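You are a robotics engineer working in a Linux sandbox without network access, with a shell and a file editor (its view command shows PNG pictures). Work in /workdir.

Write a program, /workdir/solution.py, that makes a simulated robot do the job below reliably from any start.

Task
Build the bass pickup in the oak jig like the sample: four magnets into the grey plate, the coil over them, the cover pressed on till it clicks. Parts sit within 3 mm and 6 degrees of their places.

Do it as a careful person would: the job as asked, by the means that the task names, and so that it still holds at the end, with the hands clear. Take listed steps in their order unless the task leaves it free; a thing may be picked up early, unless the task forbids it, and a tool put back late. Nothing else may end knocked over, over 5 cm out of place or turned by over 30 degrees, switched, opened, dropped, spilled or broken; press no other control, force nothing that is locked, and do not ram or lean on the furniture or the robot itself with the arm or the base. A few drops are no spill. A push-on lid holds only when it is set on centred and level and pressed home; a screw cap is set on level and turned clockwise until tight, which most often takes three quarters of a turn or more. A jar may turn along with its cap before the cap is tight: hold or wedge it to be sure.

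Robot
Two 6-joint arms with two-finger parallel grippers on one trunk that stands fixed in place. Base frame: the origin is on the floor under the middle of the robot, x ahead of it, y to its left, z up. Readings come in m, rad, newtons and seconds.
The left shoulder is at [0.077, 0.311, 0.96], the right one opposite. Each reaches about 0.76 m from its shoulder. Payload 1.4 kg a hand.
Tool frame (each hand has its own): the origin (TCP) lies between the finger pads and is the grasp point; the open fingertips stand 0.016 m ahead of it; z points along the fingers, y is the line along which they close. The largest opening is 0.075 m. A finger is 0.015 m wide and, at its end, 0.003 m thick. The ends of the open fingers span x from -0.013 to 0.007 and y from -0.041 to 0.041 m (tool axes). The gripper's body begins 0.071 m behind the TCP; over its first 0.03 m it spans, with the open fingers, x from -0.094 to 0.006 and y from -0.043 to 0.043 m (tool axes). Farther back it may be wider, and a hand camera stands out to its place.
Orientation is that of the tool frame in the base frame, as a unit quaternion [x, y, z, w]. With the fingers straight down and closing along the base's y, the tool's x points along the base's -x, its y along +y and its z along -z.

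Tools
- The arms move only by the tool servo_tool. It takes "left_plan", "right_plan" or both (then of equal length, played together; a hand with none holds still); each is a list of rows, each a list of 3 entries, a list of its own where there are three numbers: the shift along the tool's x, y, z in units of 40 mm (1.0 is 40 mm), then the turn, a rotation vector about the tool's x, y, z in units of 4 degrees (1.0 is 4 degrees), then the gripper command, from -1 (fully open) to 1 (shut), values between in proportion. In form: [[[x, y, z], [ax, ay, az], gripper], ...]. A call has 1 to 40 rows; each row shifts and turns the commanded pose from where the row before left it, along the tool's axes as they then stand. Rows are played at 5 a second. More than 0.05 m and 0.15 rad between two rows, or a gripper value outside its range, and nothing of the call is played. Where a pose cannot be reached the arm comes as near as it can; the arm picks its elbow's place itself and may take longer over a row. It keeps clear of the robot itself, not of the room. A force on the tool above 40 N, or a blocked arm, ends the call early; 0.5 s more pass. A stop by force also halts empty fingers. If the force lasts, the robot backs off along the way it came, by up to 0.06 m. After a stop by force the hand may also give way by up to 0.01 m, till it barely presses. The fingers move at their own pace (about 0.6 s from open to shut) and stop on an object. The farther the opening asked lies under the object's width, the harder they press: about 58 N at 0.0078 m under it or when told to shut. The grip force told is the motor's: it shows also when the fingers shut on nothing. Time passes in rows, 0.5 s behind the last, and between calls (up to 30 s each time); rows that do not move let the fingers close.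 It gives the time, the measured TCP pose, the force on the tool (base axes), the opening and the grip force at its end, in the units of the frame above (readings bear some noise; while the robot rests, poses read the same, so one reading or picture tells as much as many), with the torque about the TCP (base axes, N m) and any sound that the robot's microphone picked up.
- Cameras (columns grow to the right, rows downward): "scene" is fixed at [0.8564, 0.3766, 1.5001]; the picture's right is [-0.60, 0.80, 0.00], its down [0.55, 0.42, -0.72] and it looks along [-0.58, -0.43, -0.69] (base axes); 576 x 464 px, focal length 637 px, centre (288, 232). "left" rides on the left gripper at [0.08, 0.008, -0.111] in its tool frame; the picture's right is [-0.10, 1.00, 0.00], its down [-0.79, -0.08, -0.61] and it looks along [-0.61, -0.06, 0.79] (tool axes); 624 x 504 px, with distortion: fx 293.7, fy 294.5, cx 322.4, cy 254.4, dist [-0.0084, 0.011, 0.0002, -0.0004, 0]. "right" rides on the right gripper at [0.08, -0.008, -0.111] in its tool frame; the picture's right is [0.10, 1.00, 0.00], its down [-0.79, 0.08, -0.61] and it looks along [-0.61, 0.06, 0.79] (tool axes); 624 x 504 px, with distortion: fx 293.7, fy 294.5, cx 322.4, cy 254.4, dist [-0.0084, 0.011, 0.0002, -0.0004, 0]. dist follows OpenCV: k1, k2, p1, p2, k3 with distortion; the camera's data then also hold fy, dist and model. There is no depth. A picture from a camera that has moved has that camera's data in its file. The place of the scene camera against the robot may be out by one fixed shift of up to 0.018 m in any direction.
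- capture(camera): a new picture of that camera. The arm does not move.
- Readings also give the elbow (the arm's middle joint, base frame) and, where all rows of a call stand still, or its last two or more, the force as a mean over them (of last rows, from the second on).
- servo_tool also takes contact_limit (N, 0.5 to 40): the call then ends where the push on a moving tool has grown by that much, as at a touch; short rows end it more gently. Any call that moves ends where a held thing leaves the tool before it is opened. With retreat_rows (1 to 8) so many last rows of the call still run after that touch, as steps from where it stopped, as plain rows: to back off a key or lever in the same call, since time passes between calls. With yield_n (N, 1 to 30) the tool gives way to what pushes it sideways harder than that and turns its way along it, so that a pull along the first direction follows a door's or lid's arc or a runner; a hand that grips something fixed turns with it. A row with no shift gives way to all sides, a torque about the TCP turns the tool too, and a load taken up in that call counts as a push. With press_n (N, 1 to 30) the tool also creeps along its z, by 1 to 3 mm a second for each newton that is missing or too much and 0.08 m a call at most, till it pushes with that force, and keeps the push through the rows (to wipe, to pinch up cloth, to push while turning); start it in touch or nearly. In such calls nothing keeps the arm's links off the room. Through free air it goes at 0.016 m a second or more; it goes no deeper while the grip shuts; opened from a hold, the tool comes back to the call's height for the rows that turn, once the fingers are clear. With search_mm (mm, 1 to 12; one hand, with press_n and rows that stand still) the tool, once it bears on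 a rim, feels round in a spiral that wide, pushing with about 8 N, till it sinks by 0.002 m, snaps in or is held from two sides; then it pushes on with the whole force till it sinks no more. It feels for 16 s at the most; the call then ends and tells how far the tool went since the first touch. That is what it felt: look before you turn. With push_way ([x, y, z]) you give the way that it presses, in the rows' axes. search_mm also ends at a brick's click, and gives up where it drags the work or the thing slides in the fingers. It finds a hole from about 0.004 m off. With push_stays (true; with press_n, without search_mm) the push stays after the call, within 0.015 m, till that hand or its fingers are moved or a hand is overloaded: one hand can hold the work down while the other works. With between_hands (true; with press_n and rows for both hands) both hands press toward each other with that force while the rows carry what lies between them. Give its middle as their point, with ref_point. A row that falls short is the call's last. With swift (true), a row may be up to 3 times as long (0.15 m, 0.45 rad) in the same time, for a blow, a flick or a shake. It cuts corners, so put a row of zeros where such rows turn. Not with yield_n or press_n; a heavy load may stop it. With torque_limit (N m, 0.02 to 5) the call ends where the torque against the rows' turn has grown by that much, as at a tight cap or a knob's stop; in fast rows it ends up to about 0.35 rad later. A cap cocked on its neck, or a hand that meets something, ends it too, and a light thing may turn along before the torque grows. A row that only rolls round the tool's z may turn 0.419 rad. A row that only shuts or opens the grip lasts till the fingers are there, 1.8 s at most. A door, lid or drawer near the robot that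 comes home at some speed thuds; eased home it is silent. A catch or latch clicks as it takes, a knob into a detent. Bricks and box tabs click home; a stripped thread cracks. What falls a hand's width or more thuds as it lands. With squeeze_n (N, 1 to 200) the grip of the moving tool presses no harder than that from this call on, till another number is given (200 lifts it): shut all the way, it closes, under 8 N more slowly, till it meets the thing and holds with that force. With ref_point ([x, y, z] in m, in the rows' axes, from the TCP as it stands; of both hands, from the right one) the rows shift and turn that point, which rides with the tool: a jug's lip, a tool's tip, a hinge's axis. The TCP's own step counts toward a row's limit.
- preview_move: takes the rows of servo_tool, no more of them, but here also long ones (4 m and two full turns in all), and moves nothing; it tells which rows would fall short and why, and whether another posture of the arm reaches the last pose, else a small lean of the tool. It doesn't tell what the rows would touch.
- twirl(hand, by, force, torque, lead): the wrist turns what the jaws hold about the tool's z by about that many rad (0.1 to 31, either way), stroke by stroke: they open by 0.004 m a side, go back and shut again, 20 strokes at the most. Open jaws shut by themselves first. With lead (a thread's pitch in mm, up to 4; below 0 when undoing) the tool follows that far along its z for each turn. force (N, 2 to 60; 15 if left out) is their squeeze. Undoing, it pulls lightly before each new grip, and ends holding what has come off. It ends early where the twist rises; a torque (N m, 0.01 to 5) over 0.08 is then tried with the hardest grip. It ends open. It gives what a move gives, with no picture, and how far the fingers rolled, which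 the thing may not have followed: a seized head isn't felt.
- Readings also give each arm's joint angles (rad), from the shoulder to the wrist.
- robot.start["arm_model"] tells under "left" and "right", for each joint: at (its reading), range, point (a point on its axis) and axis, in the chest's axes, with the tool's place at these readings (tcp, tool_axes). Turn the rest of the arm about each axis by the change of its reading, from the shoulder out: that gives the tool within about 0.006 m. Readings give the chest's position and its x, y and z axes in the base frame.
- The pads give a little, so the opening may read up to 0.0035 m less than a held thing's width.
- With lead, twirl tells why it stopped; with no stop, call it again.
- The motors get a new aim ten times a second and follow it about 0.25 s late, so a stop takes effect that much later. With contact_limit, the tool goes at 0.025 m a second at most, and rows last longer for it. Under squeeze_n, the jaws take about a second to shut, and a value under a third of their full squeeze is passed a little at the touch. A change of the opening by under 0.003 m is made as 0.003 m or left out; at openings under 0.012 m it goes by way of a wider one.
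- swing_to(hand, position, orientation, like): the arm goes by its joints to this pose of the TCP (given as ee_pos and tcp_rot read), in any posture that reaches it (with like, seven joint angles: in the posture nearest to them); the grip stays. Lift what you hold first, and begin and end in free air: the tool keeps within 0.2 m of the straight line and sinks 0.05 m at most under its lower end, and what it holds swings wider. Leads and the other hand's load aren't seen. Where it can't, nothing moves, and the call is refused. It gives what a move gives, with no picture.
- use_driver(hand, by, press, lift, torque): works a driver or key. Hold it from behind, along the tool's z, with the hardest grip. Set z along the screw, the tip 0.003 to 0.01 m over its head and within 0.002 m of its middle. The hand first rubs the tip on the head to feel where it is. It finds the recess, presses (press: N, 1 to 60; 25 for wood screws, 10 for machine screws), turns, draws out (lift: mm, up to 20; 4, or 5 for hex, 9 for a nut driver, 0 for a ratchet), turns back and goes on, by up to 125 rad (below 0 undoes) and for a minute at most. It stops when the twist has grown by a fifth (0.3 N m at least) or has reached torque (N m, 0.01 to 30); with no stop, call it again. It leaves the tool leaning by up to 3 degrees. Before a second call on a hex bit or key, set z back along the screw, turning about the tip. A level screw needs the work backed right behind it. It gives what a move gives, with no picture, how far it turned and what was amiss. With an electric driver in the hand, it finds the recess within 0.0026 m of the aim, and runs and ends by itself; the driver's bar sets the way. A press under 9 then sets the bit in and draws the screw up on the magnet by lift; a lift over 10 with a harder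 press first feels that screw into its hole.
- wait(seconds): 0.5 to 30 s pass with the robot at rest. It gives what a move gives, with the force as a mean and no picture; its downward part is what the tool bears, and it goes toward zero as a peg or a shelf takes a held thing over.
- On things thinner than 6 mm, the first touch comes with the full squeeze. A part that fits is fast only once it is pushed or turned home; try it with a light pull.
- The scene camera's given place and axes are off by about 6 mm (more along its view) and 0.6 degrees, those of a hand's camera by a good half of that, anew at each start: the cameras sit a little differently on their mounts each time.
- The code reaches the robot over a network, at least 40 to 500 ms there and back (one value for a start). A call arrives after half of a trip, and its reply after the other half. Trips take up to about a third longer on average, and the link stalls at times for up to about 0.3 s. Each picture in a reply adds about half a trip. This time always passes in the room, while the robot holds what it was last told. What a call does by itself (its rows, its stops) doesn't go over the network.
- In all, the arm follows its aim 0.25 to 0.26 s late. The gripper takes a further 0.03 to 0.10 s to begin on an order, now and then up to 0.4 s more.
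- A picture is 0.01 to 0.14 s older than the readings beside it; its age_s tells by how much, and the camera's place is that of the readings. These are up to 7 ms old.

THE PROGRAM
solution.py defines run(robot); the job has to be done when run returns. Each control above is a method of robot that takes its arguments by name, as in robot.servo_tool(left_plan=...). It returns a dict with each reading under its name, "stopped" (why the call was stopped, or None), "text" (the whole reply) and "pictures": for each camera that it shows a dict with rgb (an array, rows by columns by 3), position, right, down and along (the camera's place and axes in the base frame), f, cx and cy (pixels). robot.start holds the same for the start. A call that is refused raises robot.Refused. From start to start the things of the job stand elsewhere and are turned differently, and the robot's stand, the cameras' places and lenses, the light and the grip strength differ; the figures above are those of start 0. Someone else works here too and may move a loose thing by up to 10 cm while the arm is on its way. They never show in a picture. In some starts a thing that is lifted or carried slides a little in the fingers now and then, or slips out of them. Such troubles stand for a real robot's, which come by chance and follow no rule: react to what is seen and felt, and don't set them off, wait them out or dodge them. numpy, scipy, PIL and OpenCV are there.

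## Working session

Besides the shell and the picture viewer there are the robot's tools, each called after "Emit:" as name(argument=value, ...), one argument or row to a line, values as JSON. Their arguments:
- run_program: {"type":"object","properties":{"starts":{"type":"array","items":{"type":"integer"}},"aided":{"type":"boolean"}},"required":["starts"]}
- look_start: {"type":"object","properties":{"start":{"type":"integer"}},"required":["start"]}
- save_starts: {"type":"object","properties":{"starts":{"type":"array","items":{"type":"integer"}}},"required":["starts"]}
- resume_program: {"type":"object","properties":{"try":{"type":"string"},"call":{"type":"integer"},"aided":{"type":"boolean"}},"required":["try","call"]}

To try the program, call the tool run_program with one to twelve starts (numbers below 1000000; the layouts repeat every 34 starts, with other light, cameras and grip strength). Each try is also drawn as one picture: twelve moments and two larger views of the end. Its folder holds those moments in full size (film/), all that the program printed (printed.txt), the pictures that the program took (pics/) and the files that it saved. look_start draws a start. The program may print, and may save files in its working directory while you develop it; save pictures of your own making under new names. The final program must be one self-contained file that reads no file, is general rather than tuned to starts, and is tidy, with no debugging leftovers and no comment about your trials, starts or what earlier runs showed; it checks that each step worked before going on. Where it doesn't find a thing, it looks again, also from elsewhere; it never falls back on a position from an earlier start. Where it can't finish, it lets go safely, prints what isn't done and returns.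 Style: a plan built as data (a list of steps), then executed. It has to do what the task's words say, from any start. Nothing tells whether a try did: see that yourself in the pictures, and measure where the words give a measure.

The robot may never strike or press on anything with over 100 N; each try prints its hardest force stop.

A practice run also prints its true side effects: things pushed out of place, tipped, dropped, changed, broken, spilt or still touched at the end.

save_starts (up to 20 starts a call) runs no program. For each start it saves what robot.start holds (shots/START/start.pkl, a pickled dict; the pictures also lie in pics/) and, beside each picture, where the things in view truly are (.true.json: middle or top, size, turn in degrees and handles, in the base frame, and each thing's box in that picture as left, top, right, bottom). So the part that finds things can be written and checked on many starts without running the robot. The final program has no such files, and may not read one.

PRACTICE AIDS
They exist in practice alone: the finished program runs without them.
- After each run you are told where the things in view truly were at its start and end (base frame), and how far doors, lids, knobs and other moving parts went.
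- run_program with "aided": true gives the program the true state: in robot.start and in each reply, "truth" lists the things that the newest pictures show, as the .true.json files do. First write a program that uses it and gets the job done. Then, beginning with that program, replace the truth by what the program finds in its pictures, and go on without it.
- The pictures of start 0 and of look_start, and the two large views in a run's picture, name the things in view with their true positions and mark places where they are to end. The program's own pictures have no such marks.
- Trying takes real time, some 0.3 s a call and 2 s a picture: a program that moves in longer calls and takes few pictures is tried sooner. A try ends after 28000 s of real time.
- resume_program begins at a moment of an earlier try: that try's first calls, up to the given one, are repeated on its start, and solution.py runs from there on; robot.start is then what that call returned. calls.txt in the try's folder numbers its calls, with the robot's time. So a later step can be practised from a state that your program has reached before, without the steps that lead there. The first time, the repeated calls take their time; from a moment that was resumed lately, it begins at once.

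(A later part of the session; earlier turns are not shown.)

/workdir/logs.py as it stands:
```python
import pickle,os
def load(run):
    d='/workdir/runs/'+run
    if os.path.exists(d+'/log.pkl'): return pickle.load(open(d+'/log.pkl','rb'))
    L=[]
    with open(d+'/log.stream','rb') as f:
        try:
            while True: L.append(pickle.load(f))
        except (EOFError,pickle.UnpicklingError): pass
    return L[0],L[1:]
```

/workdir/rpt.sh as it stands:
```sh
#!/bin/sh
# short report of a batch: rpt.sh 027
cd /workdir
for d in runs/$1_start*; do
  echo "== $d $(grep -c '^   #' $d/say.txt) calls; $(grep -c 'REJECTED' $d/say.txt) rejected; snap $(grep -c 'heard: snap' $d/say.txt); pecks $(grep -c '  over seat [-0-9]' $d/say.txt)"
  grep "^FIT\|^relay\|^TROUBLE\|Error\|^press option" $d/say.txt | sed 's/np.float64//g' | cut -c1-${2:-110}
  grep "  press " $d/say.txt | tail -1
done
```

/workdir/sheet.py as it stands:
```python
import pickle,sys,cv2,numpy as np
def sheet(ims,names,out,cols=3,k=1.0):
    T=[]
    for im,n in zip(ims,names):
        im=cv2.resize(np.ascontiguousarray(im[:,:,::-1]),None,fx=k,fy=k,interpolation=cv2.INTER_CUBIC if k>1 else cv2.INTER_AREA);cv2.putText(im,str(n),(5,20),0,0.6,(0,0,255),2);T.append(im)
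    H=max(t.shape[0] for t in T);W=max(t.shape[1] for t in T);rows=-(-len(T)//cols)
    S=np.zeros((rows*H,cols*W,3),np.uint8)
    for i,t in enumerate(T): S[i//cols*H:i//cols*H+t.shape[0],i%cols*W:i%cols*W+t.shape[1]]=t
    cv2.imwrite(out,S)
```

```bash
cd /workdir && sed -n 260,322p src/f_job.py; cat src/d_arm.py
```

```text
        return thing.shape is not MAGNET or ends[0] > 0.55 * max(ends)

    def inspect(self, wanted=frozenset(SEATS)):
        """Looks at the jig from one side after another, till the wanted seats show filled; gives the views."""
        def filled(name):
            thing = self.put.get(name) or Thing(FITTED.get(SEATS[name], SEATS[name]), self.seat(name))
            if sum(self.shows_seated(view, thing) for view in views) >= (1 if name in self.put else 2):
                self.fitted[name] = self.put[name] = thing
            return name in self.fitted

        views = []
        for _ in range(3):
            views += filter(None, [self.look_at(self.jig.pose[:3, 3], 0.21, earlier=views)])
            self.fitted = {}
            if all([filled(hole) for hole in range(4)]) and not filled("coil") and "coil" in self.put and filled("cover"):
                self.fitted["coil"] = self.put["coil"]
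            if wanted <= set(self.fitted):
                break
        return views

    def take_stock(self, views=()):
        """Finds out anew where all parts are, beginning with these views if there are any."""
        views = list(views)
        if not views:
            views = self.inspect()
            self.loose = [thing for thing in self.loose if any(thing in view.sightings for view in views) or self.confirm(thing, views)]
        for spots, arm in [((), self.arms[0]), *itertools.product(OVERVIEWS[::-1], self.arms)]:
            views += self.overview(arm, spots)
            for shape in (SAMPLE, *PARTS):
                self.find(shape, views)
            if all(self.missing(shape) <= 0 for shape in PARTS):
                return
        raise Trouble("not to be seen: " + ", ".join(shape.name for shape in PARTS if self.missing(shape) > 0))


# ---------------------------------------------------------------- handling the parts

class Job(Lookout):
    """Takes the parts to their seats."""

    # Where a part is aimed at each try, along the fingers' width and across it.
    PECKS = np.array([(0, 0), (0, 0), (1.4, 0), (-1.4, 0), (0, 1.3), (0, -1.3), (2.8, 0), (-2.8, 0)]) * MM

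    def __init__(self, robot):
        super().__init__(robot)
        self.area = None        # corners of the part of the bench where things were found
        self.order = None       # the holes in the order in which they are filled
        self.setbacks = 0       # failures since the last success; they vary the choice of posture
        self.chance = np.random.default_rng(0)
        self.clicked = self.clear = False

    def survey(self):
        self.take_stock([] if self.jig else self.calibrate())
        places = np.array([thing.place[1:] for thing in self.things])
        self.area = places.min(0), places.max(0)
        self.bench.map(self.things)
        hardness = []
        for hole, neighbour in ((3, 2), (0, 1)):
            others = [*filter(None, (self.jig, self.sample)), Thing(MAGNET, self.seat(neighbour))]
            grasps = grasp(MAGNET, HANDLING[MAGNET].leans)
            hardness.append(min(way.cost for arm in self.arms for way in postures(arm, self.bench, others, MAGNET, self.seat(hole), grasps)))
        self.order = (0, 1, 2, 3) if hardness[0] < hardness[1] else (3, 2, 1, 0)


# ---------------------------------------------------------------- one arm with its camera

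class Arm:
    """Moves one arm through true poses, allowing for its calibration and for the friction in its joints."""

    FRICTION = np.array([4, 18, 12, 13, 10, 6]) * 1e-3     # how far a joint trails its command
    STIFFNESS = np.array([80, 80, 80, 10, 10, 10])         # newton metres for each radian that it trails
    MOST_GIVE = np.array([1, 1, 1, 1, 2, 2]) * 0.18        # trailing by more counts as being blocked

    def __init__(self, robot, hand):
        self.robot, self.hand = robot, hand
        self.chain = Chain(robot.start["arm_model"][hand], np.array(robot.start["chest position"]))
        self.heard = ""             # all sounds so far
        self.load = None
        self.take(robot.start)
        told = pose(robot.start[hand + "_ee_pos"], Rotation.from_quat(robot.start[hand + "_tcp_rot"]).as_rotvec())
        self.told_mount = inverse(told) @ Picture(robot.start["pictures"][hand]).told
        self.calibration = Calibration(self.chain, self.told_mount)
        self.aim = self.chain.solve(told, self.joints)      # the joint angles last commanded
        self.lead = np.outer((-0.8, 0.8), self.FRICTION)    # command minus outcome, turning back and forth
        self.grip = WIDE
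        self.way = np.ones(6)       # which way each joint turned in the last descent
        self.finger_sightings = []

    def take(self, reply):
        self.reply = reply
        self.heard += str(reply.get("heard", ""))
        self.joints = np.array(reply[self.hand + "_joint angles"])[Chain.USED]
        self.opening = reply[self.hand + "_opening"]
        self.stray = np.zeros(6)
        if self.load and abs(self.opening - self.load.shape.size[1]) > 4 * MM:
            name, self.load = self.load.shape.name, None
            self.relax()
            raise Trouble(f"the {name} is not in the fingers")
        return reply

    @property
    def pull(self):
        return np.clip((self.joints - self.aim) / self.FRICTION * 2, -1, 1)

    @property
    def tool(self):
        return self.calibration.tool(self.joints, self.pull) @ motion(self.stray)

    def row(self, six):
        return [(six[3:] / 0.04).tolist(), (six[:3] / (4 * DEG)).tolist(), float(1 - 2 * self.grip / WIDE)]

    def play(self, path=(), grip=None, rest=0, pace=1.0, **options):
        """Commands these joint angles in turn, then rests for some rows."""
        self.grip = self.grip if grip is None else grip
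        stations = [self.aim]
        for goal in np.clip(np.reshape(path, (-1, 6)), self.chain.low + 0.005, self.chain.high - 0.005):
            start = stations[-1]
            poses = self.chain.forward(np.linspace(start, goal, 9))
            steps = as_six(inverse(poses[:-1]) @ poses[1:]) * 8
            size = max(np.linalg.norm(steps[:, :3], axis=1).max() / 0.12, np.linalg.norm(steps[:, 3:], axis=1).max() / 0.035)
            stations += list(np.linspace(start, goal, int(size / pace) + 2)[1:])
        poses = self.chain.forward(np.array(stations + stations[-1:] * rest))
        rows = [self.row(six) for six in as_six(inverse(poses[:-1]) @ poses[1:])]
        for first in range(0, len(rows), 40):
            reply = self.take(self.robot.servo_tool(**{self.hand + "_plan": rows[first:first + 40]}, **options))
            if reply["stopped"] or any("out of reach" in key for key in reply):
                self.relax()
                raise Trouble(f"the {self.hand} arm was stopped on its way")
        self.aim = stations[-1]

    def swing(self, joints):
        """Commands joint angles outright, which also ends any doubt about what was last commanded."""
        target = self.chain.forward(joints)
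        self.take(self.robot.swing_to(hand=self.hand, position=target[:3, 3].tolist(),
                                      orientation=Rotation.from_matrix(target[:3, :3]).as_quat().tolist(),
                                      like=np.insert(joints, 2, 0).tolist()))
        self.aim = joints

    def along(self, tools):
        path = self.calibration.joints(tools)
        if not np.isfinite(path).all():
            raise Trouble(f"the {self.hand} arm cannot reach that far")
        return path

    def leads(self, way):
        return np.where(way > 0, self.lead[1], self.lead[0])

    def descend(self, target, height=20 * MM):
        """Comes straight down onto a pose with every joint already pulling its way."""
        path = self.along(raised(target, np.linspace(height, 0, 5)))
        self.way = np.where(path[-1] >= path[0], 1, -1)
        slack = np.clip(0.012 - np.abs(path[-1] - path[0]), 0.003, 0.006)
        self.play([path[0] + self.leads(-self.way) - self.way * slack], rest=1)
        self.play(path + self.leads(self.way), rest=2)

    def sink(self, depth, lag=3 * MM):
        """Creeps on downward after a descent, till something holds the tool back by that lag."""
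        start, aim = self.calibration.tool(self.joints), self.aim
        depths = np.linspace(0, depth, int(1.5 * depth / lag) + 2)
        path = self.along(raised(start, -depths))
        for joints, depth in zip(path[1:], depths[1:]):
            self.play([aim + joints - path[0]], rest=1)
            say('    sink %.1f lag %.1f' % (depth * 1000, (self.calibration.tool(self.joints)[2, 3] - start[2, 3] + depth) * 1000))  # DEV
            if self.calibration.tool(self.joints)[2, 3] - (start[2, 3] - depth) > lag:
                return

    def learn(self, target, share):
        """Notes by how much the joints have missed the target of the last descent."""
        goal, reached = self.along(np.array([target, self.tool]))
        self.lead[(self.way > 0).astype(int), np.arange(6)] += share * np.clip(goal - reached, -0.03, 0.03)

    def rise(self, height):
        """Goes straight up by that much, or as far as the arm reaches."""
        path = self.calibration.joints(raised(self.tool, np.linspace(0, height, 6)), self.joints)
        path = path[np.logical_and.accumulate(self.chain.room(path, 0.5) > min(0, self.chain.room(self.joints, 0.5) - 0.01))]
        if len(path) > 1:
            way = np.clip((path[-1] - path[0]) / 0.015, -1, 1)
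            self.play(path + np.abs(way) * self.leads(way), rest=1)

    def relax(self):
        """Stops pushing on whatever the hand touches."""
        self.swing(self.joints)

    def give(self, joints, point, force):
        """By how much the joints trail their commands under a push at a point of the tool, both in its axes."""
        wrench = np.concatenate([np.cross(point, force), force], -1)
        return (wrench[..., None, :] @ self.chain.jacobian(joints)[1])[..., 0, :] / self.STIFFNESS

    def press(self, point, force):
        """Pushes with this force, in the axes of the bench, at a point of the tool that is in touch already."""
        goal = self.joints + self.give(self.joints, point, force @ self.tool[:3, :3])
        self.play(np.linspace(self.aim, goal, 5)[1:], rest=3)

    def look(self, loose=1.0):
        picture = Picture(self.robot.capture(camera=self.hand)["pictures"][self.hand])
        self.block(picture)
        return View(picture, self.calibration, self.joints, self.pull, loose)

    def block(self, picture):
        finger = np.vstack([FINGER, FINGER_ROOT]) + [0, self.opening / 2, 0]
        seen = inverse(self.calibration.mount)
        picture.blocked = picture.hidden([apply(seen, finger[part] * [1, side, 1]) for side in (1, -1)
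                                          for part in ([0, 1, 3, 4, 5], [1, 2, 5, 6, 7, 8, 9])], 3)
        picture.blocked[PALM_ROW:] = 1

    def find_fingers(self, picture):
        """Refines where the camera sits from the outline of the fingers in its picture."""
        shape, told = fingers(self.opening), inverse(self.told_mount)
        picture.blocked[:] = 0
        mask = picture.hidden([])
        frame = inverse(self.calibration.mount)
        if not self.finger_sightings:
            pixels, across, _, _ = picture.outline(shape, told, mask)
            side, depth = np.arange(-10, 10.1, 0.5) * MM, np.arange(-12, 12.1, 3) * MM
            tries = pose(list(itertools.product(side, side, depth))) @ told
            pixels = picture.project(apply(tries, shape.points))
            shade = np.log(picture.channels[..., BLUE] + 20)
            rise = picture.sample(shade, pixels + 1.5 * across) - picture.sample(shade, pixels - 1.5 * across)
            frame = tries[np.tanh(rise / 0.2).mean(1).argmax()]
        doubt = np.array([0.005] * 3 + [3 * MM] * 3)
        sighting = picture.fit(shape, frame, doubt, mask, faint=2.5)
        if sighting.found > shape.proof:
            self.finger_sightings.append(sighting)
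            slopes = [np.diag(1 / doubt)] + [s.slope for s in self.finger_sightings]
            goals = [np.zeros(6)] + [s.slope @ as_six(inverse(told) @ s.pose) - s.misfit for s in self.finger_sightings]
            self.calibration.mount = inverse(told @ motion(np.linalg.lstsq(np.vstack(slopes), np.concatenate(goals), rcond=None)[0]))
        self.block(picture)
```

```bash
cd /workdir && ./rpt.sh 032 130; grep -n "STEP\|press \|press option\|over seat\|fitted cover\|fitted coil\|TROUBLE" runs/032_start218/say.txt | tail -60 | cut -c1-170
```

```text
== runs/032_start210 304 calls; 0 rejected; snap 1; pecks 6
FIT magnet 0 left cost 0.36 -0.12 -0.08 lean -30 yaws -80 -31 tilt 0 0 0.0235 0.0235
FIT magnet 1 left cost 0.66 -0.12 -0.08 lean -40 yaws 0 -81 tilt 0 0 0.0235 0.0235
FIT magnet 2 left cost 0.53 -0.12 -0.05 lean -35 yaws -80 -81 tilt 0 0 0.0235 0.0235
FIT magnet 3 left cost 0.56 -0.10 -0.04 lean -35 yaws -50 -81 tilt 0 0 0.0235 0.0235
FIT coil coil left cost 0.75 -0.04 0.70 lean 25 yaws 63 89 tilt 0 -4 0.039 0.039
FIT cover cover left cost 1.03 0.01 1.02 lean 15 yaws 56 90 tilt 0 -4 0.045 0.045
press option right 1.98 285.0 -36.0 0.2 0.037 [-0.01  0.95  0.52  0.76 -0.16  0.02] 0.24808349271274197
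press option left 1.25 210.0 -28.0 0.2 0.019 [-0.02  0.88  0.46  0.18  0.15 -0.04] 0.22170287468552294
  press 23 [-4.55, 1.83, 21.93] [ 0.98  2.63 -3.55]
== runs/032_start213 385 calls; 2 rejected; snap 1; pecks 6
FIT magnet 3 left cost 0.23 -0.12 -0.09 lean -25 yaws -80 -23 tilt 0 0 0.0235 0.0235
FIT magnet 2 right cost 0.95 -0.12 0.00 lean -40 yaws 0 77 tilt 0 0 0.0235 0.0235
FIT magnet 1 right cost 0.71 -0.08 -0.07 lean -40 yaws 50 77 tilt 0 0 0.0235 0.0235
FIT magnet 0 left cost 1.19 -0.12 0.45 lean -40 yaws 0 -83 tilt 0 0 0.0235 0.0235
relay 0.12003645071827011 1.2699824751181217 [0.41 0.16 0.81]
FIT coil coil right cost 1.27 -0.06 0.28 lean -40 yaws 30 87 tilt 0 -4 0.039 0.039
FIT cover cover right cost 1.12 -0.12 0.38 lean -40 yaws 57 87 tilt 0 -4 0.045 0.045
press option right 1.67 270.0 -36.0 0.2 0.034999999999999996 [ 0.05  0.93  0.48  0.49 -0.28  0.04] 0.1946661266775612
press option left 1.23 270.0 -28.0 0.2 0.034999999999999996 [ 0.04  0.87  0.46  0.21 -0.13  0.03] 0.3126468767250118
  press 23 [-4.2, 2.93, 22.57] [ 0.32  2.07 -3.44]
== runs/032_start215 294 calls; 6 rejected; snap 1; pecks 6
FIT magnet 3 right cost 0.03 -0.12 -0.08 lean 10 yaws 90 130 tilt 0 0 0.0235 0.0235
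FIT magnet 2 right cost -0.13 -0.08 -0.07 lean 10 yaws 160 -80 tilt 0 0 0.0235 0.0235
FIT magnet 1 right cost -0.13 -0.07 -0.09 lean 15 yaws 160 -80 tilt 0 0 0.0235 0.0235
FIT magnet 0 right cost 0.69 -0.08 -0.08 lean -40 yaws 50 80 tilt 0 0 0.0235 0.0235
FIT coil coil right cost -0.09 -0.08 -0.06 lean 0 yaws 112 91 tilt 0 0 0.039 0.039
FIT cover cover right cost -0.11 -0.12 -0.06 lean 0 yaws 95 91 tilt 0 0 0.045 0.045
press option right 0.78 300.0 -16.0 0.1 0.034999999999999996 [ 0.01  0.75  0.4  -0.05  0.   -0.  ] 0.6582056614644521
press option left 1.55 255.0 -32.0 0.2 0.037 [ 0.02  0.92  0.47  0.42 -0.18  0.03] 0.18411474418973459
  press 23 [-5.31, -2.49, 21.02] [-0.29 -1.   -4.97]
== runs/032_start218 498 calls; 24 rejected; snap 0; pecks 12
FIT magnet 3 right cost -0.18 -0.12 -0.10 lean 10 yaws 70 128 tilt 0 0 0.0235 0.0235
FIT magnet 2 right cost -0.15 -0.12 -0.06 lean 10 yaws 70 -82 tilt 0 0 0.0235 0.0235
FIT magnet 1 right cost -0.15 -0.12 -0.07 lean 10 yaws 130 -82 tilt 0 0 0.0235 0.0235
FIT magnet 0 right cost -0.15 -0.11 -0.08 lean 10 yaws 140 -82 tilt 0 0 0.0235 0.0235
FIT coil coil right cost 0.30 0.02 -0.12 lean -25 yaws 91 88 tilt 0 0 0.039 0.039
FIT cover cover right cost 0.90 1.36 -0.06 lean 5 yaws -46 88 tilt 8 0 0.045 0.045
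press option right 0.76 285.0 -16.0 0.1 0.037 [-0.01  0.75  0.39 -0.06  0.    0.01] 0.7101582538443708
press option left 1.66 239.99999999999997 -32.0 0.2 0.034999999999999996 [ 0.01  0.93  0.5   0.57 -0.09  0.02] 0.22285758882669335
TROUBLE the cover does not click
press option right 0.76 300.0 -16.0 0.1 0.034999999999999996 [-0.01  0.75  0.39 -0.05  0.01 -0.  ] 0.7101050859810037
press option left 1.76 239.99999999999997 -32.0 0.2 0.034999999999999996 [ 0.01  0.93  0.5   0.57 -0.09  0.02] 0.22723244349264357
TROUBLE the cover does not click
press option right 0.78 14.999999999999998 -12.0 0.0 0.015000000000000003 [-0.01  0.77  0.42  0.02 -0.07 -0.  ] 0.4617560481278444
press option left 1.71 239.99999999999997 -32.0 0.2 0.034999999999999996 [ 0.01  0.93  0.5   0.57 -0.09  0.02] 0.22057461952902932
TROUBLE the cover does not click
press option right 0.8 330.0 -16.0 0.1 0.019 [-0.01  0.75  0.39 -0.09  0.01 -0.02] 0.684157785282823
press option left 1.78 255.0 -36.0 0.2 0.037 [ 0.01  0.93  0.5   0.63 -0.22  0.03] 0.31039666983572434
TROUBLE the cover does not click
  press 33 [-1.68, -0.74, 29.82] [ -1.32   2.41 -13.88]
== runs/032_start220 361 calls; 0 rejected; snap 1; pecks 9
FIT magnet 3 right cost -0.16 -0.12 -0.07 lean 10 yaws -60 129 tilt 0 0 0.0235 0.0235
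FIT magnet 2 right cost -0.16 -0.12 -0.08 lean 10 yaws 110 -81 tilt 0 0 0.0235 0.0235
FIT magnet 1 right cost -0.17 -0.12 -0.09 lean 10 yaws 100 -81 tilt 0 0 0.0235 0.0235
FIT magnet 0 right cost -0.01 -0.01 -0.08 lean 25 yaws 160 -91 tilt 0 0 0.0235 0.0235
FIT coil coil right cost -0.05 -0.08 -0.07 lean -5 yaws 93 89 tilt 0 0 0.039 0.039
FIT cover cover right cost 0.32 0.05 -0.12 lean -25 yaws 26 89 tilt 0 0 0.045 0.045
press option right 0.8 300.0 -16.0 0.1 0.034999999999999996 [ 0.01  0.76  0.41 -0.05 -0.   -0.  ] 0.6050360351125524
press option left 1.74 225.0 -32.0 0.2 0.025 [ 0.02  0.94  0.51  0.62  0.02 -0.  ] 0.2142617984844549
  press 23 [-2.68, -1.5, 21.54] [-0.44  0.69 -4.36]
== runs/032_start222 599 calls; 10 rejected; snap 0; pecks 9
FIT magnet 3 right cost 0.59 -0.12 -0.06 lean -30 yaws 0 21 tilt 0 0 0.0235 0.0235
FIT magnet 2 right cost 0.84 -0.12 0.10 lean -40 yaws 0 71 tilt 0 0 0.0235 0.0235
FIT magnet 1 right cost 0.89 -0.11 0.83 lean 30 yaws -70 -99 tilt 0 0 0.0235 0.0235
FIT magnet 0 right cost 0.85 -0.10 0.09 lean -40 yaws 40 72 tilt 0 0 0.0235 0.0235
relay 0.32329230717281615 1.3605857353225592 [ 0.46 -0.    0.81]
TROUBLE the coil is not in the fingers
relay 0.03461580344552456 1.84905004304029 [0.45 0.07 0.81]
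FIT coil coil right cost 2.02 0.38 1.25 lean 30 yaws 150 -89 tilt -4 8 0.039 0.039
FIT cover cover right cost 1.53 0.44 1.02 lean 35 yaws 127 -89 tilt 0 4 0.045 0.045
press option right 1.38 285.0 -28.0 0.2 0.037 [ 0.    0.9   0.47  0.36 -0.03  0.01] 0.2335381280328995
TROUBLE the right arm was stopped on its way
press option right 1.47 285.0 -28.0 0.2 0.037 [ 0.    0.91  0.48  0.36 -0.03  0.01] 0.20782999840824565
TROUBLE the right arm was stopped on its way
press option right 1.48 285.0 -28.0 0.2 0.037 [ 0.    0.91  0.48  0.36 -0.03  0.01] 0.20022653264413967
TROUBLE the right arm was stopped on its way
TROUBLE not to be seen: coil, cover
relay inf 2.667084667827253 [ 0.46 -0.    0.82]
TROUBLE neither arm can bring the magnet to the jig
press option right 1.7 345.0 -40.0 0.2 0.015000000000000003 [ 0.    0.9   0.46  0.26  0.45 -0.06] 0.15805917172388625
TROUBLE the right arm was stopped on its way
  press 25 [0.21, -0.57, 25.12] [ 0.28  3.34 -5.6 ]
186:  over seat 3.8557905686830027 [0.66 1.41 3.86]
209:  over seat -0.9448162525839782 [ 0.05  0.36 -0.94]
222:STEP set magnet 2 into the plate
297:  over seat 4.346473863228879 [1.75 0.28 4.35]
325:  over seat -0.7312549184155076 [ 0.3  -0.4  -0.73]
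341:STEP set magnet 3 into the plate
420:  over seat -0.4813832645966553 [-0.13  0.59 -0.48]
434:STEP set magnet 4 into the plate
527:  over seat 0.3574955389834803 [0.08 0.27 0.36]
543:STEP lay the coil over the magnets
646:  over seat 0.8511286955691686 [0.7  0.39 0.85]
663:  fitted coil True [ 0.84 -0.43 12.  ] 0.2
664:STEP set the cover on
737:  over seat 17.25848832071919 [ 1.16 -0.22 17.26]
785:  over seat 9.675504556153781 [0.03 0.24 9.68]
803:  over seat 15.432945545021868 [ 0.32  2.28 15.43]
833:  over seat 17.098711015211414 [ 2.24 -0.55 17.1 ]
879:  over seat 9.10603913563048 [-0.84  0.87  9.11]
897:  fitted cover True [ 0.58 -0.14 15.5 ] 0.0
898:  fitted coil True [ 0.94 -0.65 12.  ] 0.2
899:STEP press the cover till it clicks
900:press option right 0.76 285.0 -16.0 0.1 0.037 [-0.01  0.75  0.39 -0.06  0.    0.01] 0.7101582538443708
901:press option left 1.66 239.99999999999997 -32.0 0.2 0.034999999999999996 [ 0.01  0.93  0.5   0.57 -0.09  0.02] 0.22285758882669335
936:  press 10 [-5.99, -3.07, 7.4] [-0.66 -0.87 -0.13]
938:  press 16 [-0.75, -0.74, 14.08] [-0.99 -0.46 -1.86]
940:  press 20 [-3.09, -2.07, 18.42] [-1.34 -0.53 -3.97]
942:  press 23 [-1.1, -0.74, 22.28] [-1.58 -0.95 -4.8 ]
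944:  press 25 [-2.11, -1.05, 24.5] [-2.23 -1.22 -5.82]
946:  press 33 [-4.45, -2.02, 29.64] [ -3.82   2.32 -13.64]
949:TROUBLE the cover does not click
974:STEP press the cover till it clicks
975:press option right 0.76 300.0 -16.0 0.1 0.034999999999999996 [-0.01  0.75  0.39 -0.05  0.01 -0.  ] 0.7101050859810037
976:press option left 1.76 239.99999999999997 -32.0 0.2 0.034999999999999996 [ 0.01  0.93  0.5   0.57 -0.09  0.02] 0.22723244349264357
1008:  press 10 [-1.97, -0.83, 8.81] [-0.43 -0.69 -0.8 ]
1010:  press 16 [-3.61, -1.64, 14.91] [-0.32 -0.38 -3.23]
1012:  press 20 [-0.17, 0.08, 20.05] [-1.14 -0.94 -4.11]
1014:  press 23 [-1.2, -0.1, 22.78] [-0.56 -0.44 -5.44]
1016:  press 25 [-4.95, -2.38, 23.95] [-0.12 -0.05 -5.92]
1018:  press 33 [-0.43, -0.23, 30.23] [ -1.06   3.04 -13.93]
1021:TROUBLE the cover does not click
1054:STEP press the cover till it clicks
1055:press option right 0.78 14.999999999999998 -12.0 0.0 0.015000000000000003 [-0.01  0.77  0.42  0.02 -0.07 -0.  ] 0.46175604812784443
1056:press option left 1.71 239.99999999999997 -32.0 0.2 0.034999999999999996 [ 0.01  0.93  0.5   0.57 -0.09  0.02] 0.22057461952902932
1081:  press 10 [-1.23, -0.66, 9.12] [ 0.7  -1.13 -0.93]
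1083:  press 16 [0.84, 0.22, 14.51] [ 1.35 -0.21 -2.98]
1085:  press 20 [-1.78, -0.3, 18.47] [ 1.63  0.3  -4.5 ]
1087:  press 23 [-4.21, -2.38, 21.25] [ 1.81  0.09 -5.19]
1089:  press 25 [-2.85, -1.16, 23.19] [ 1.41  0.81 -6.54]
1091:  press 33 [-3.16, -1.02, 28.75] [ -0.29   2.91 -13.84]
1094:TROUBLE the cover does not click
1118:STEP press the cover till it clicks
1119:press option right 0.8 330.0 -16.0 0.1 0.019 [-0.01  0.75  0.39 -0.09  0.01 -0.02] 0.684157785282823
1120:press option left 1.78 255.0 -36.0 0.2 0.037 [ 0.01  0.93  0.5   0.63 -0.22  0.03] 0.31039666983572434
1144:  press 10 [-1.68, -0.78, 8.66] [ 1.27 -0.95 -0.89]
1146:  press 16 [-2.21, -1.34, 14.28] [ 1.1  -0.78 -3.08]
1148:  press 20 [-5.62, -2.85, 17.7] [ 1.4  -0.1  -4.29]
1150:  press 23 [-6.27, -3.23, 20.8] [ 0.93 -0.63 -5.12]
1152:  press 25 [-4.56, -2.21, 22.77] [ 1.25 -0.12 -6.08]
1154:  press 33 [-1.68, -0.74, 29.82] [ -1.32   2.41 -13.88]
1157:TROUBLE the cover does not click
```

View /workdir/runs/032_start218/film.png

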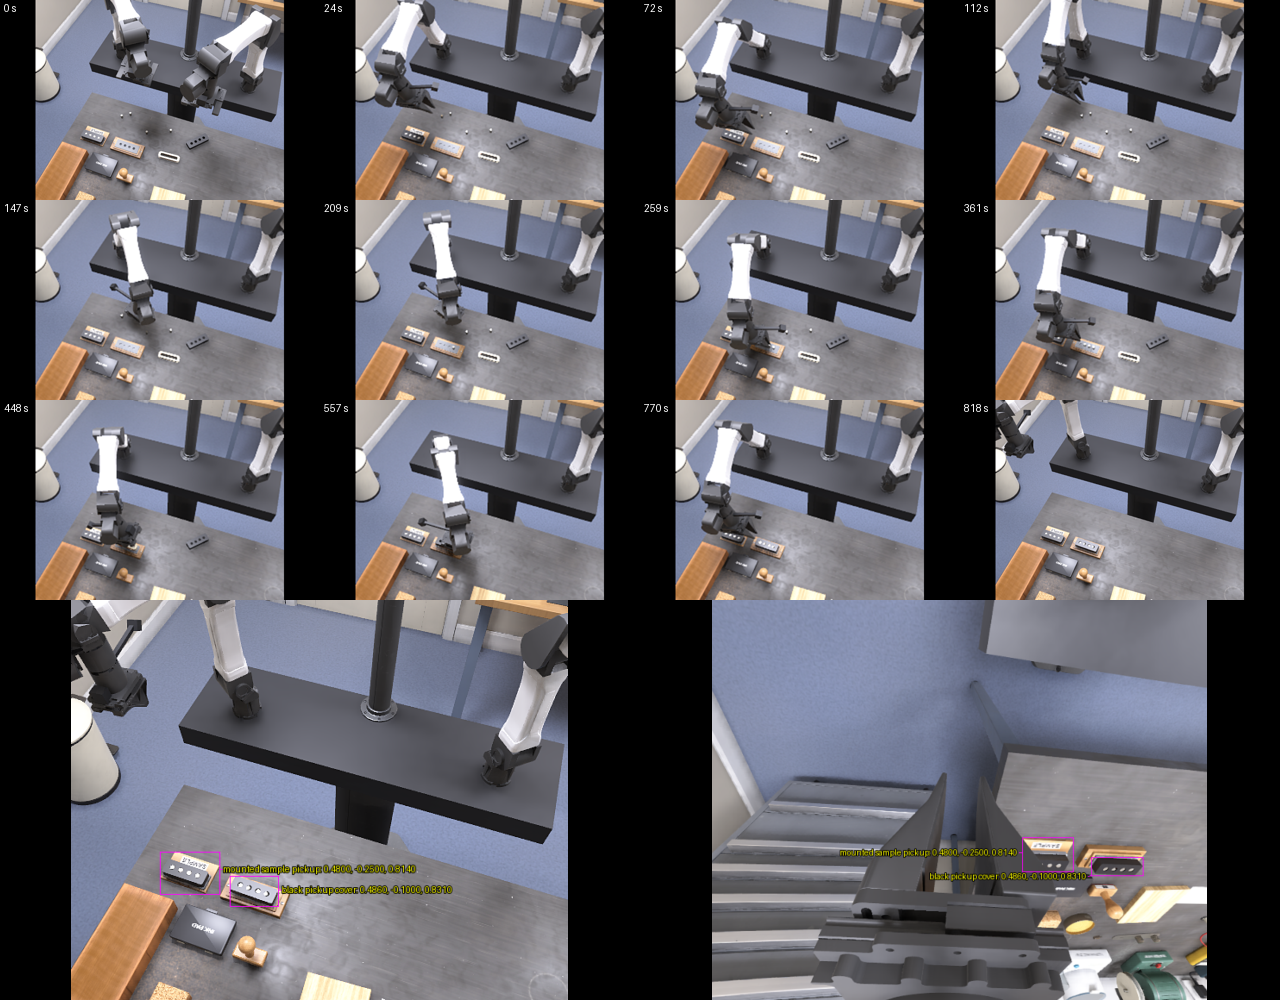

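```bash
cd /workdir && sed -n 664,950p runs/032_start218/say.txt | grep -v "^   #.*servo\|accept" | cut -c1-150 | head -150
```

```text
STEP set the cover on
direct [0.9]
FIT cover cover right cost 0.90 1.36 -0.06 lean 5 yaws -46 88 tilt 8 0 0.045 0.045
   #277 capture right
       cover seen 1.00 found 0.90 ok dc -51.2 [-1.2  5.9  2.3  0.4  1.2 -0.6] [134.  360.6 149.1]
   #279 capture right
       cover seen 1.00 found 0.91 ok dc -12.7 [-0.8 -0.9 -0.2  0.4 -0.2  0.2] [134.  360.7 149.1]
   #282 capture right
       cover seen 1.00 found 0.88 ok dc -23.0 [-0.4  0.4 -2.1 -0.1 -0.6  0.6] [134.  360.7 149.1]
  aim [-0.57  1.25 -0.58] 1.25 [  4.63  11.52   7.34 -13.     1.23   5.6 ]
   #285 capture right
       cover seen 1.00 found 0.82 ok dc 5.8 [-3.4  2.4 -3.6 -1.6 -1.   0.5] [134.  360.7 149.1]
  aim [0.61 2.49 3.84] 2.49 [  4.64  11.08   6.88 -11.65   3.46   4.41]
   #288 capture right
       cover seen 1.00 found 0.78 ok dc -8.7 [ 3.3  3.3 -1.2  0.2 -0.3 -0.3] [134.  360.7 149.1]
  aim [1.16 1.96 1.82] 1.96 [  4.43  13.17  10.47 -10.81   6.57   5.46]
   #291 capture right
       cover seen 1.00 found 0.78 ok dc -12.3 [ 1.6  2.7 -1.6  0.7 -0.5  0.3] [134.  360.8 149.2]
  aim [-0.44 -0.43 -2.22] 0.44 [  4.53  11.22  16.84 -13.06   7.83   3.73]
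   #292 t=492.4 swing r 0  [0.3551, 0.1763, 0.8338] F [-0.5, -0.6, -0.4] op 0.0454 0.1 
  seat [ 8.71  3.35  5.5  -1.7   1.06  1.83]
   #296 capture right
     TRUE cover [481, -97, 853] y90 t5
       jig seen 0.31 found 0.87 ok dc -9.2 [-0.6 -4.4  3.2  0.5  0.9 -0. ] [  87.7  471.9 -114.1]
   #299 capture right
     TRUE coil [486, -99, 827] y-90 t1 cover [482, -99, 840] y90 t5
       jig seen 0.32 found 0.92 ok dc -2.8 [ 9.8 -2.9 -0.9 -1.4  1.1  0.9] [  87.7  472.2 -113.9]
  aim [-2.78 -0.81 -5.27] 2.8 [  4.19   7.13  21.35 -17.32  -5.79   1.83]
   #302 capture right
     TRUE coil [486, -99, 827] y-90 t0 cover [482, -101, 840] y90 t5
       jig seen 0.29 found 0.97 ok dc -7.0 [ 8.   0.2  0.7 -0.3  1.3  0.3] [  87.7  472.3 -113.8]
  aim [-2.61 -3.29 -4.53] 3.29 [  2.69   2.21  16.27 -16.35  -7.07   0.7 ]
   #305 capture right
     TRUE cover [486, -98, 850] y90 t6
       jig seen 0.28 found 1.00 ok dc -7.6 [ 4.2 -0.9  0.3  0.   1.5  0.2] [  87.7  472.4 -113.8]
  aim [ 1.24 -0.43  5.45] 1.32 [  3.98   4.03   3.95 -10.83  -7.29   2.33]
   #308 capture right
     TRUE cover [485, -99, 844] y90 t6
       jig seen 0.27 found 1.00 ok dc -16.3 [ 2.  -2.5 -1.7 -0.9  1.2 -0.2] [  87.7  472.5 -113.7]
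  aim [-0.07 -1.04 -0.37] 1.05 [  4.93   9.71   3.82 -11.86  -7.29   4.48]
   #311 capture right
     TRUE cover [486, -98, 844] y90 t6
       jig seen 0.27 found 1.00 ok dc -5.1 [-2.8 -3.7  0.8 -0.1  0.7  0.5] [  87.7  472.5 -113.7]
  aim [ 0.51 -0.76 -0.41] 0.76 [ 5.68 13.55 -3.77 -6.61 -7.32  6.23]
    sink 1.6 lag 1.6
    sink 3.3 lag 2.9
   #314 capture right
       jig seen 0.27 found 1.00 ok dc -8.9 [ 0.2 -3.6  1.4 -0.   0.8  0.1] [  87.7  472.6 -113.6]
  over seat 17.25848832071919 [ 1.16 -0.22 17.26]
   #315 t=523.7 swing r 0  [0.4843, -0.0856, 0.862] F [0.5, 0.4, -0.7] op 0.0306 55.2 
   #319 capture right
     TRUE cover [486, -97, 846] y90 t6
       jig seen 0.28 found 1.00 ok dc -1.3 [ 0.3 -1.2  0.6 -0.7  1.  -0.1] [  87.7  472.6 -113.6]
  aim [1.44 1.   2.15] 1.49 [ 6.06 12.16 -2.28 -7.39 -8.66  6.07]
   #322 capture right
     TRUE cover [485, -96, 843] y90 t5
       jig seen 0.28 found 1.00 ok dc -7.9 [ 0.4 -2.1  1.1 -0.4  0.5  0.5] [  87.7  472.6 -113.7]
  aim [ 0.03  1.83 -2.29] 1.83 [ 6.27 13.63  0.98 -7.51 -7.65  7.19]
   #325 capture right
     TRUE coil [485, -99, 827] y-90 t0 cover [483, -98, 837] y90 t5 magnet [485, -109, 826] y-140 t0
       jig seen 0.28 found 1.00 ok dc -10.2 [ 3.4 -2.5  0.3  0.3  0.2  0.5] [  87.7  472.2 -113.9]
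  aim [-2.1  -0.55 -7.99] 2.13 [  5.43   6.26  10.51 -12.33  -6.16   4.7 ]
   #328 capture right
     TRUE cover [484, -98, 844] y90 t5
       jig seen 0.27 found 1.00 ok dc -15.2 [ 1.4 -2.3  0.3 -0.5  0.1 -0. ] [  87.7  472.2 -113.9]
  aim [-0.93 -0.68 -0.1 ] 0.9700000000000001 [ 3.99 -0.01  6.44 -8.75 -8.14  3.63]
   #331 capture right
     TRUE cover [484, -98, 842] y90 t5
       jig seen 0.27 found 1.00 ok dc -10.5 [ 2.7 -3.8  0.7  0.1  0.2  0.3] [  87.7  472.2 -113.9]
  aim [-0.91 -0.6  -2.77] 0.95 [  4.53  -0.99   7.89 -11.75  -7.11   3.53]
    sink 1.6 lag 0.7
    sink 3.1 lag -0.4
    sink 4.7 lag 1.5
    sink 6.3 lag 0.9
    sink 7.8 lag 2.0
    sink 9.4 lag 3.5
   #338 capture right
     TRUE cover [485, -97, 836] y90 t5
       jig seen 0.27 found 1.00 ok dc -20.3 [ 5.3 -4.3  1.   0.4  0.3  0.4] [  87.7  472.1 -113.9]
  over seat 9.675504556153781 [0.03 0.24 9.68]
   #339 t=551.9 swing r 0  [0.4824, -0.0842, 0.8545] F [-0.8, -1.0, 0.8] op 0.0306 54.8 
   #343 capture right
     TRUE coil [486, -99, 827] y-90 t0 cover [485, -97, 844] y90 t5
       jig seen 0.28 found 0.98 ok dc -12.9 [ 6.2 -3.4  0.3 -0.5  0.9 -0.5] [  87.6  472.1 -113.9]
  aim [ 0.16 -0.38 -0.59] 0.38 [  4.7   -3.57   7.31 -11.74  -6.8    3.12]
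    sink 1.6 lag 1.1
    sink 3.2 lag 2.2
    sink 4.9 lag 3.0
   #347 capture right
     TRUE cover [486, -96, 842] y90 t5
       jig seen 0.29 found 0.98 ok dc -27.2 [ 0.8 -3.8 -0.8 -0.6  0.3 -0.4] [  87.6  472.1 -114.1]
  over seat 15.432945545021868 [ 0.32  2.28 15.43]
   #348 t=562.0 swing r 0  [0.4826, -0.0828, 0.8603] F [-6.2, -4.3, -0.6] op 0.0306 55.0 
   #352 capture right
     TRUE cover [484, -99, 842] y90 t5
       jig seen 0.27 found 1.00 ok dc -15.7 [ 2.9 -4.4  1.8  0.7  0.8 -0.2] [  87.6  472.1 -114.1]
  aim [-1.58  0.31 -1.9 ] 1.61 [ 4.78 -2.1   3.92 -8.97 -7.15  3.87]
   #355 capture right
     TRUE cover [487, -98, 848] y90 t5
       jig seen 0.27 found 1.00 ok dc -23.7 [ 2.2 -0.1  3.4  0.3  0.8  0.6] [  87.6  472.1 -114. ]
  aim [1.93 0.66 2.65] 2.07 [ 3.84 -2.45 -0.1  -7.44 -5.92  3.67]
   #358 capture right
     TRUE cover [486, -100, 845] y90 t5
       jig seen 0.26 found 1.00 ok dc -6.1 [ 1.  -4.5  0.7 -0.4  0.3 -0.1] [  87.6  472.1 -114. ]
  aim [ 0.5  -0.53  0.42] 0.55 [ 4.2  -1.22  2.88 -7.32 -6.36  1.84]
    sink 1.6 lag 1.1
    sink 3.1 lag 2.2
    sink 4.7 lag 2.8
   #362 capture right
     TRUE cover [488, -98, 844] y90 t5
       jig seen 0.27 found 1.00 ok dc -8.6 [-2.5 -0.9  1.5  0.   0.1  0.9] [  87.6  472.1 -114.1]
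  over seat 17.098711015211414 [ 2.24 -0.55 17.1 ]
   #363 t=579.3 swing r 0  [0.4849, -0.0851, 0.8626] F [1.8, 1.3, 0.9] op 0.0306 54.4 
   #367 capture right
     TRUE cover [485, -98, 848] y90 t5
       jig seen 0.28 found 1.00 ok dc -7.9 [-0.2 -6.1  0.7  0.6  0.1  0.7] [  87.6  472.1 -114.3]
  aim [ 0.88 -0.02  3.16] 0.91 [ 4.3  -0.11  1.26 -5.83 -7.33  1.42]
   #370 capture right
     TRUE cover [482, -99, 840] y90 t4
       jig seen 0.30 found 0.96 ok dc -3.4 [ 6.  -4.1  0.3  0.   0.9 -0.3] [  87.6  472.1 -114.2]
  aim [-1.67 -1.31 -3.74] 1.72 [  4.38  -0.88  10.03 -12.98  -8.86   0.67]
   #373 capture right
     TRUE cover [487, -96, 850] y90 t5
       jig seen 0.28 found 1.00 ok dc -8.4 [-2.3 -2.3  1.5  0.2  0.1  0.5] [  87.6  472.2 -114. ]
  aim [2.62 1.32 5.54] 2.63 [ 4.56  0.26  0.83 -7.14 -9.11  0.06]
   #376 capture right
     TRUE cover [484, -98, 846] y90 t5
       jig seen 0.27 found 1.00 ok dc -8.0 [ 1.9 -3.9  1.2  0.1  0.7 -0.2] [  87.6  472.2 -114.1]
  aim [-0.18 -0.38  1.45] 0.38 [ 4.81  5.15  2.76 -6.19 -9.14 -0.01]
    sink 1.7 lag -0.1
    sink 3.3 lag 0.1
    sink 5.0 lag 1.7
    sink 6.6 lag 1.6
    sink 8.3 lag 1.0
    sink 9.9 lag 1.4
    sink 11.6 lag 1.5
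    sink 13.2 lag 2.8
   #385 capture right
     TRUE coil [486, -98, 827] y-90 t0 cover [485, -97, 836] y90 t5
       jig seen 0.28 found 1.00 ok dc -3.1 [ 0.8 -3.7 -1.1 -0.3  0.1  0.1] [  87.6  472.1 -114.1]
  over seat 9.10603913563048 [-0.84  0.87  9.11]
   #386 t=605.6 swing r 0  [0.4813, -0.0836, 0.8543] F [-0.6, -1.0, -1.0] op 0.0304 55.1 
   #390 capture right
     TRUE cover [485, -97, 831] y90 t0
       jig seen 0.34 found 1.00 ok dc -0.6 [-3.1 -2.   0.6  0.7  0.7  0.1] [  87.6  472.1 -114.1]
       sample seen 0.75 found 0.94 ok dc 4.5 [  1.5  -6.3 -13.   -0.3   0.2  -0.2] [  87.6  472.8 -264.7]
       magnet seen 1.00 found 1.00 ok dc 7.7 [-0.   0.  -0.  -0.5 -0.2  0.7] [  87.6  471.4 -142.1]
       magnet seen 1.00 found 0.83 ok dc 8.4 [-0.   0.  -0.  -0.3 -0.1  0.8] [  87.7  471.9 -123.4]
       magnet seen 1.00 found 0.79 ok dc 9.8 [ 0.  -0.  -0.  -0.5  0.1  0.8] [  87.7  472.8 -104.2]
       magnet seen 1.00 found 0.71 ok dc 5.8 [-0.  -0.  -0.  -0.3 -0.1  0.7] [ 87.6 473.5 -85.1]
```

```bash
cd /workdir && cat shots.py; cat src/e_bench.py
```

```text
import pickle,sys
from sheet import sheet
# usage: shots.py run out cols k crop(l,t,r,b) calls...
from logs import load;st,L=load(sys.argv[1])
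l,t,r,b=map(int,sys.argv[5].split(','));idx=[int(x) for x in sys.argv[6:]] or [i+1 for i,x in enumerate(L) if x[0]=='capture']
sheet([list(L[i-1][2]['pictures'].values())[0]['rgb'][t:b,l:r] for i in idx],idx,'view/'+sys.argv[2]+'.png',int(sys.argv[3]),float(sys.argv[4]))

# ---------------------------------------------------------------- room to move

def hand_surface(opening):
    """Points on the fingers, the gripper's body, its camera and the wrist, in the tool frame."""
    points = []
    for z in (16, 12, 8, 3, -3, -9, -15, -22, -29, -36, -43, -50, -57, -64):
        back = np.interp(z, (-64, -29, 8, 16), (-94, -45, -13, -6))
        thick = np.interp(z, (-60, -12, 16), (27, 7.5, 3))
        for x in np.linspace(back, 6.5, 4 if z > -20 else 2):
            points += [(x, side * (opening / 2 / MM + y), z) for side in (1, -1) for y in (0, thick / 2, thick)]
    points += itertools.product((-94, -45, 6), np.linspace(-43, 43, 11), (-71, -101))
    points += itertools.product((62, 98), (-24, -8, 8, 24), (-95, -130))
    points += itertools.product((-78, -8), (-35, 0, 35), (-130, -170))
    return np.array(points) * MM


class Bench:
    """Knows how near a point is to the things on the bench, and to tall clutter."""

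    CELL = 10 * MM
    XS, YS = np.arange(0.2, 0.85, CELL), np.arange(-0.5, 0.5, CELL)
    ZS = TABLE + np.arange(35, 106, 10) * MM
    LOW = TABLE + 13 * MM       # flat clutter is not mapped: only the fingertips go below this

    def __init__(self):
        self.voxels = np.stack(np.meshgrid(self.XS, self.YS, self.ZS, indexing="ij"), -1)
        self.suspect = np.zeros(self.voxels.shape[:3], bool)
        self.empty = np.zeros(self.voxels.shape[:3], bool)
        self.heights = np.full(self.voxels.shape[:2], self.LOW)

    def carve(self, view):
        """Space through which the bare bench top shows is empty."""
        picture, mask = view.picture, view.picture.hidden([])
        grey, warm = (cv2.blur(picture.channels[..., channel], (3, 3)) for channel in (GREY, WARM))
        clutter = cv2.dilate(((warm > 0.22 * (grey + 20)) | (grey > 225)).astype(np.uint8), np.ones((5, 5)))
        points = apply(inverse(view.camera), self.voxels.reshape(len(self.XS), -1, 3))
        pixels = picture.project(points)
        seen = (picture.sample(mask, pixels, 1, cv2.INTER_NEAREST) == 0) & (points[..., 2] > 0.05)
        hit = picture.sample(clutter, pixels, 0, cv2.INTER_NEAREST) > 0
        self.suspect |= (seen & hit).reshape(self.empty.shape)
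        self.empty |= (seen & ~hit).reshape(self.empty.shape)

    def map(self, things):
        """Tall clutter is what has never shown as empty, from the bench top up, where no known thing stands."""
        layers = np.logical_and.accumulate(self.suspect & ~self.empty, -1).sum(-1)
        for thing in things:
            layers[self.gap(thing, self.voxels[:, :, 0] * [1, 1, 0]) < (45 * MM if thing.shape in (JIG, SAMPLE) else 10 * MM)] = 0
        self.heights = cv2.dilate(np.r_[self.LOW, self.ZS + 5 * MM][layers], np.ones((3, 3)))

    @staticmethod
    def gap(thing, points):
        local = apply(inverse(thing.pose), points)
        beyond = np.abs(local[..., :2]) - (thing.shape.size[:2] / 2 - thing.shape.corner)
        aside = np.linalg.norm(np.maximum(beyond, 0), axis=-1) + np.minimum(beyond.max(-1), 0) - thing.shape.corner
        return np.maximum(aside, local[..., 2])

    def gaps(self, tools, points, things):
        """For each tool pose, the least distance of these points of the hand to the clutter and to each thing."""
        placed = apply(tools, points)
        rows = np.clip(np.round((placed[..., 0] - self.XS[0]) / self.CELL).astype(int), 0, len(self.XS) - 1)
        columns = np.clip(np.round((placed[..., 1] - self.YS[0]) / self.CELL).astype(int), 0, len(self.YS) - 1)
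        ground = self.heights[rows, columns]
        ground[(ground == self.LOW) & (np.linalg.norm(points[:, [0, 2]], axis=1) < 50 * MM)] = TABLE - 5 * MM
        return np.stack([(placed[..., 2] - ground).min(-1)] + [self.gap(thing, placed).min(-1) for thing in things], -1)


# ---------------------------------------------------------------- choosing how to hold a part

@dataclass
class Handling:
    """How one kind of part is held and put in."""
    leans: np.ndarray           # leans of the hand worth trying
    tilts: tuple                # by how many degrees the part may be tilted, for the sake of reach
    tips: float                 # height of the fingertips over the part's foot
    plays: tuple                # how much wider than the part the fingers may open
    entry: float                # height over its seat at which it first has to fit
    hover: float                # and at which it is aimed
    urge: float                 # how far the soft arm is urged on when the part meets something


HANDLING = {
    MAGNET: Handling(np.arange(-40, 31, 5) * DEG, (0,), 9.5 * MM, (14 * MM, 9 * MM, 6 * MM), HOLE_DEPTH, 10 * MM, 3.5 * MM),
    COIL: Handling(np.arange(-40, 41, 5) * DEG, (0, 4, -4, 8, -8), 3 * MM, (14 * MM, 8 * MM), 15.5 * MM, 24 * MM, 2 * MM),
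    COVER: Handling(np.arange(-40, 41, 5) * DEG, (0, 4, -4, 8, -8), 5 * MM, (14 * MM, 8 * MM), 12 * MM, 18 * MM, 2.5 * MM),
}


def grasp(shape, lean):
    """The tool's pose in the frame of a part that it holds."""
    tool = pointing_down(lean) @ pose((0, 0, -11 * MM))
    lowest = apply(tool, np.array([[-6, 0, 16], [6, 0, 16]]) * MM)[..., 2].min(-1)
    return raised(tool, HANDLING[shape].tips - shape.size[2] - lowest)


@dataclass
class Posture:
    """One way for a hand to stand at a part."""
    cost: float
    turn: np.ndarray            # from the part's own frame to the one in which it is held
    opening: float


def postures(arm, bench, things, shape, frame, grasps):
    """For each grasp, the easiest posture in which this arm has the part at that frame."""
    yaws = np.arange(0, 360, 10 if shape.round else 180) * DEG
    yaw, tilt = (grid.ravel() for grid in np.meshgrid(yaws, np.array(HANDLING[shape].tilts) * DEG))
    foot = pose((0, 0, -shape.size[2]))
    turns = raised(foot @ level((0, 0, 0), yaw) @ pose(turn=np.outer(tilt, (1, 0, 0))) @ inverse(foot), np.abs(tilt) * shape.size[1] / 2)
    tools = frame @ turns @ grasps[:, None]
    room = np.minimum(*(arm.chain.room(arm.calibration.joints(raised(tools, height))) + allowance
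                        for height, allowance in ((0, 0), (28 * MM, 0.03))))
    things = [thing for thing in things if thing.top > frame[2, 3] - shape.size[2] + HOLE_DEPTH + 1 * MM]
    plays = HANDLING[shape].plays
    costs = np.full(room.shape + (len(plays),), np.inf)
    fine = room > 0.03
    for index, play in enumerate(plays):
        gaps = bench.gaps(tools[fine], hand_surface(shape.size[1] + play), things)
        cramped = 3 * np.sum((1 - np.minimum(gaps / (9 * MM), 1)) ** 2, -1) + 0.4 * index
        costs[fine, index] = np.where(gaps.min(-1) > 1 * MM, cramped, np.inf)
    costs += (3 * (1 - np.minimum(room / 0.3, 1)) ** 2 - 0.2 * np.minimum(room, 0.6) + (tilt / (7 * DEG)) ** 2)[..., None]
    best = [np.unravel_index(cost.argmin(), cost.shape) for cost in costs]
    return [Posture(cost[i, j], turns[i], shape.size[1] + plays[j]) for cost, (i, j) in zip(costs, best)]


@dataclass
class Transfer:
    """One way to take a part from one place to another."""
    cost: float
    arm: Arm
    grasp: np.ndarray
    take: Posture
    put: Posture


@dataclass
class Load:
    """A part in the fingers."""
    shape: Shape
    seat: np.ndarray            # its pose in the tool frame
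    origin: np.ndarray          # where it was taken from
    taken: Posture              # and how
```

```bash
cd /workdir && grep -n "capture\|TRUE\|STEP" runs/032_start218/say.txt | sed -n '/STEP press/,$p' | grep -B1 "magnet" | cut -c1-260 | head -40; grep -n "TRUE" runs/032_start218/say.txt | grep "magnet" | sed -n '/^6[0-9][0-9]:/p' | tail -5 | cut -c1-260
```

```text
954:   #417 capture right
955:     TRUE coil [486, -100, 827] y-90 t0 cover [486, -99, 831] y90 t0 magnet [486, -110, 827] y-136 t8 magnet [486, -128, 826] y148 t0 magnet [486, -72, 827] y-44 t7 magnet [486, -89, 826] y-15 t0
--
1026:   #445 capture right
1027:     TRUE cover [486, -100, 831] y90 t1 magnet [485, -110, 827] y-135 t10 magnet [486, -72, 827] y-44 t10
--
1099:   #473 capture right
1100:     TRUE cover [486, -100, 831] y90 t0 magnet [486, -110, 827] y-135 t10 magnet [486, -90, 826] y-15 t0
```

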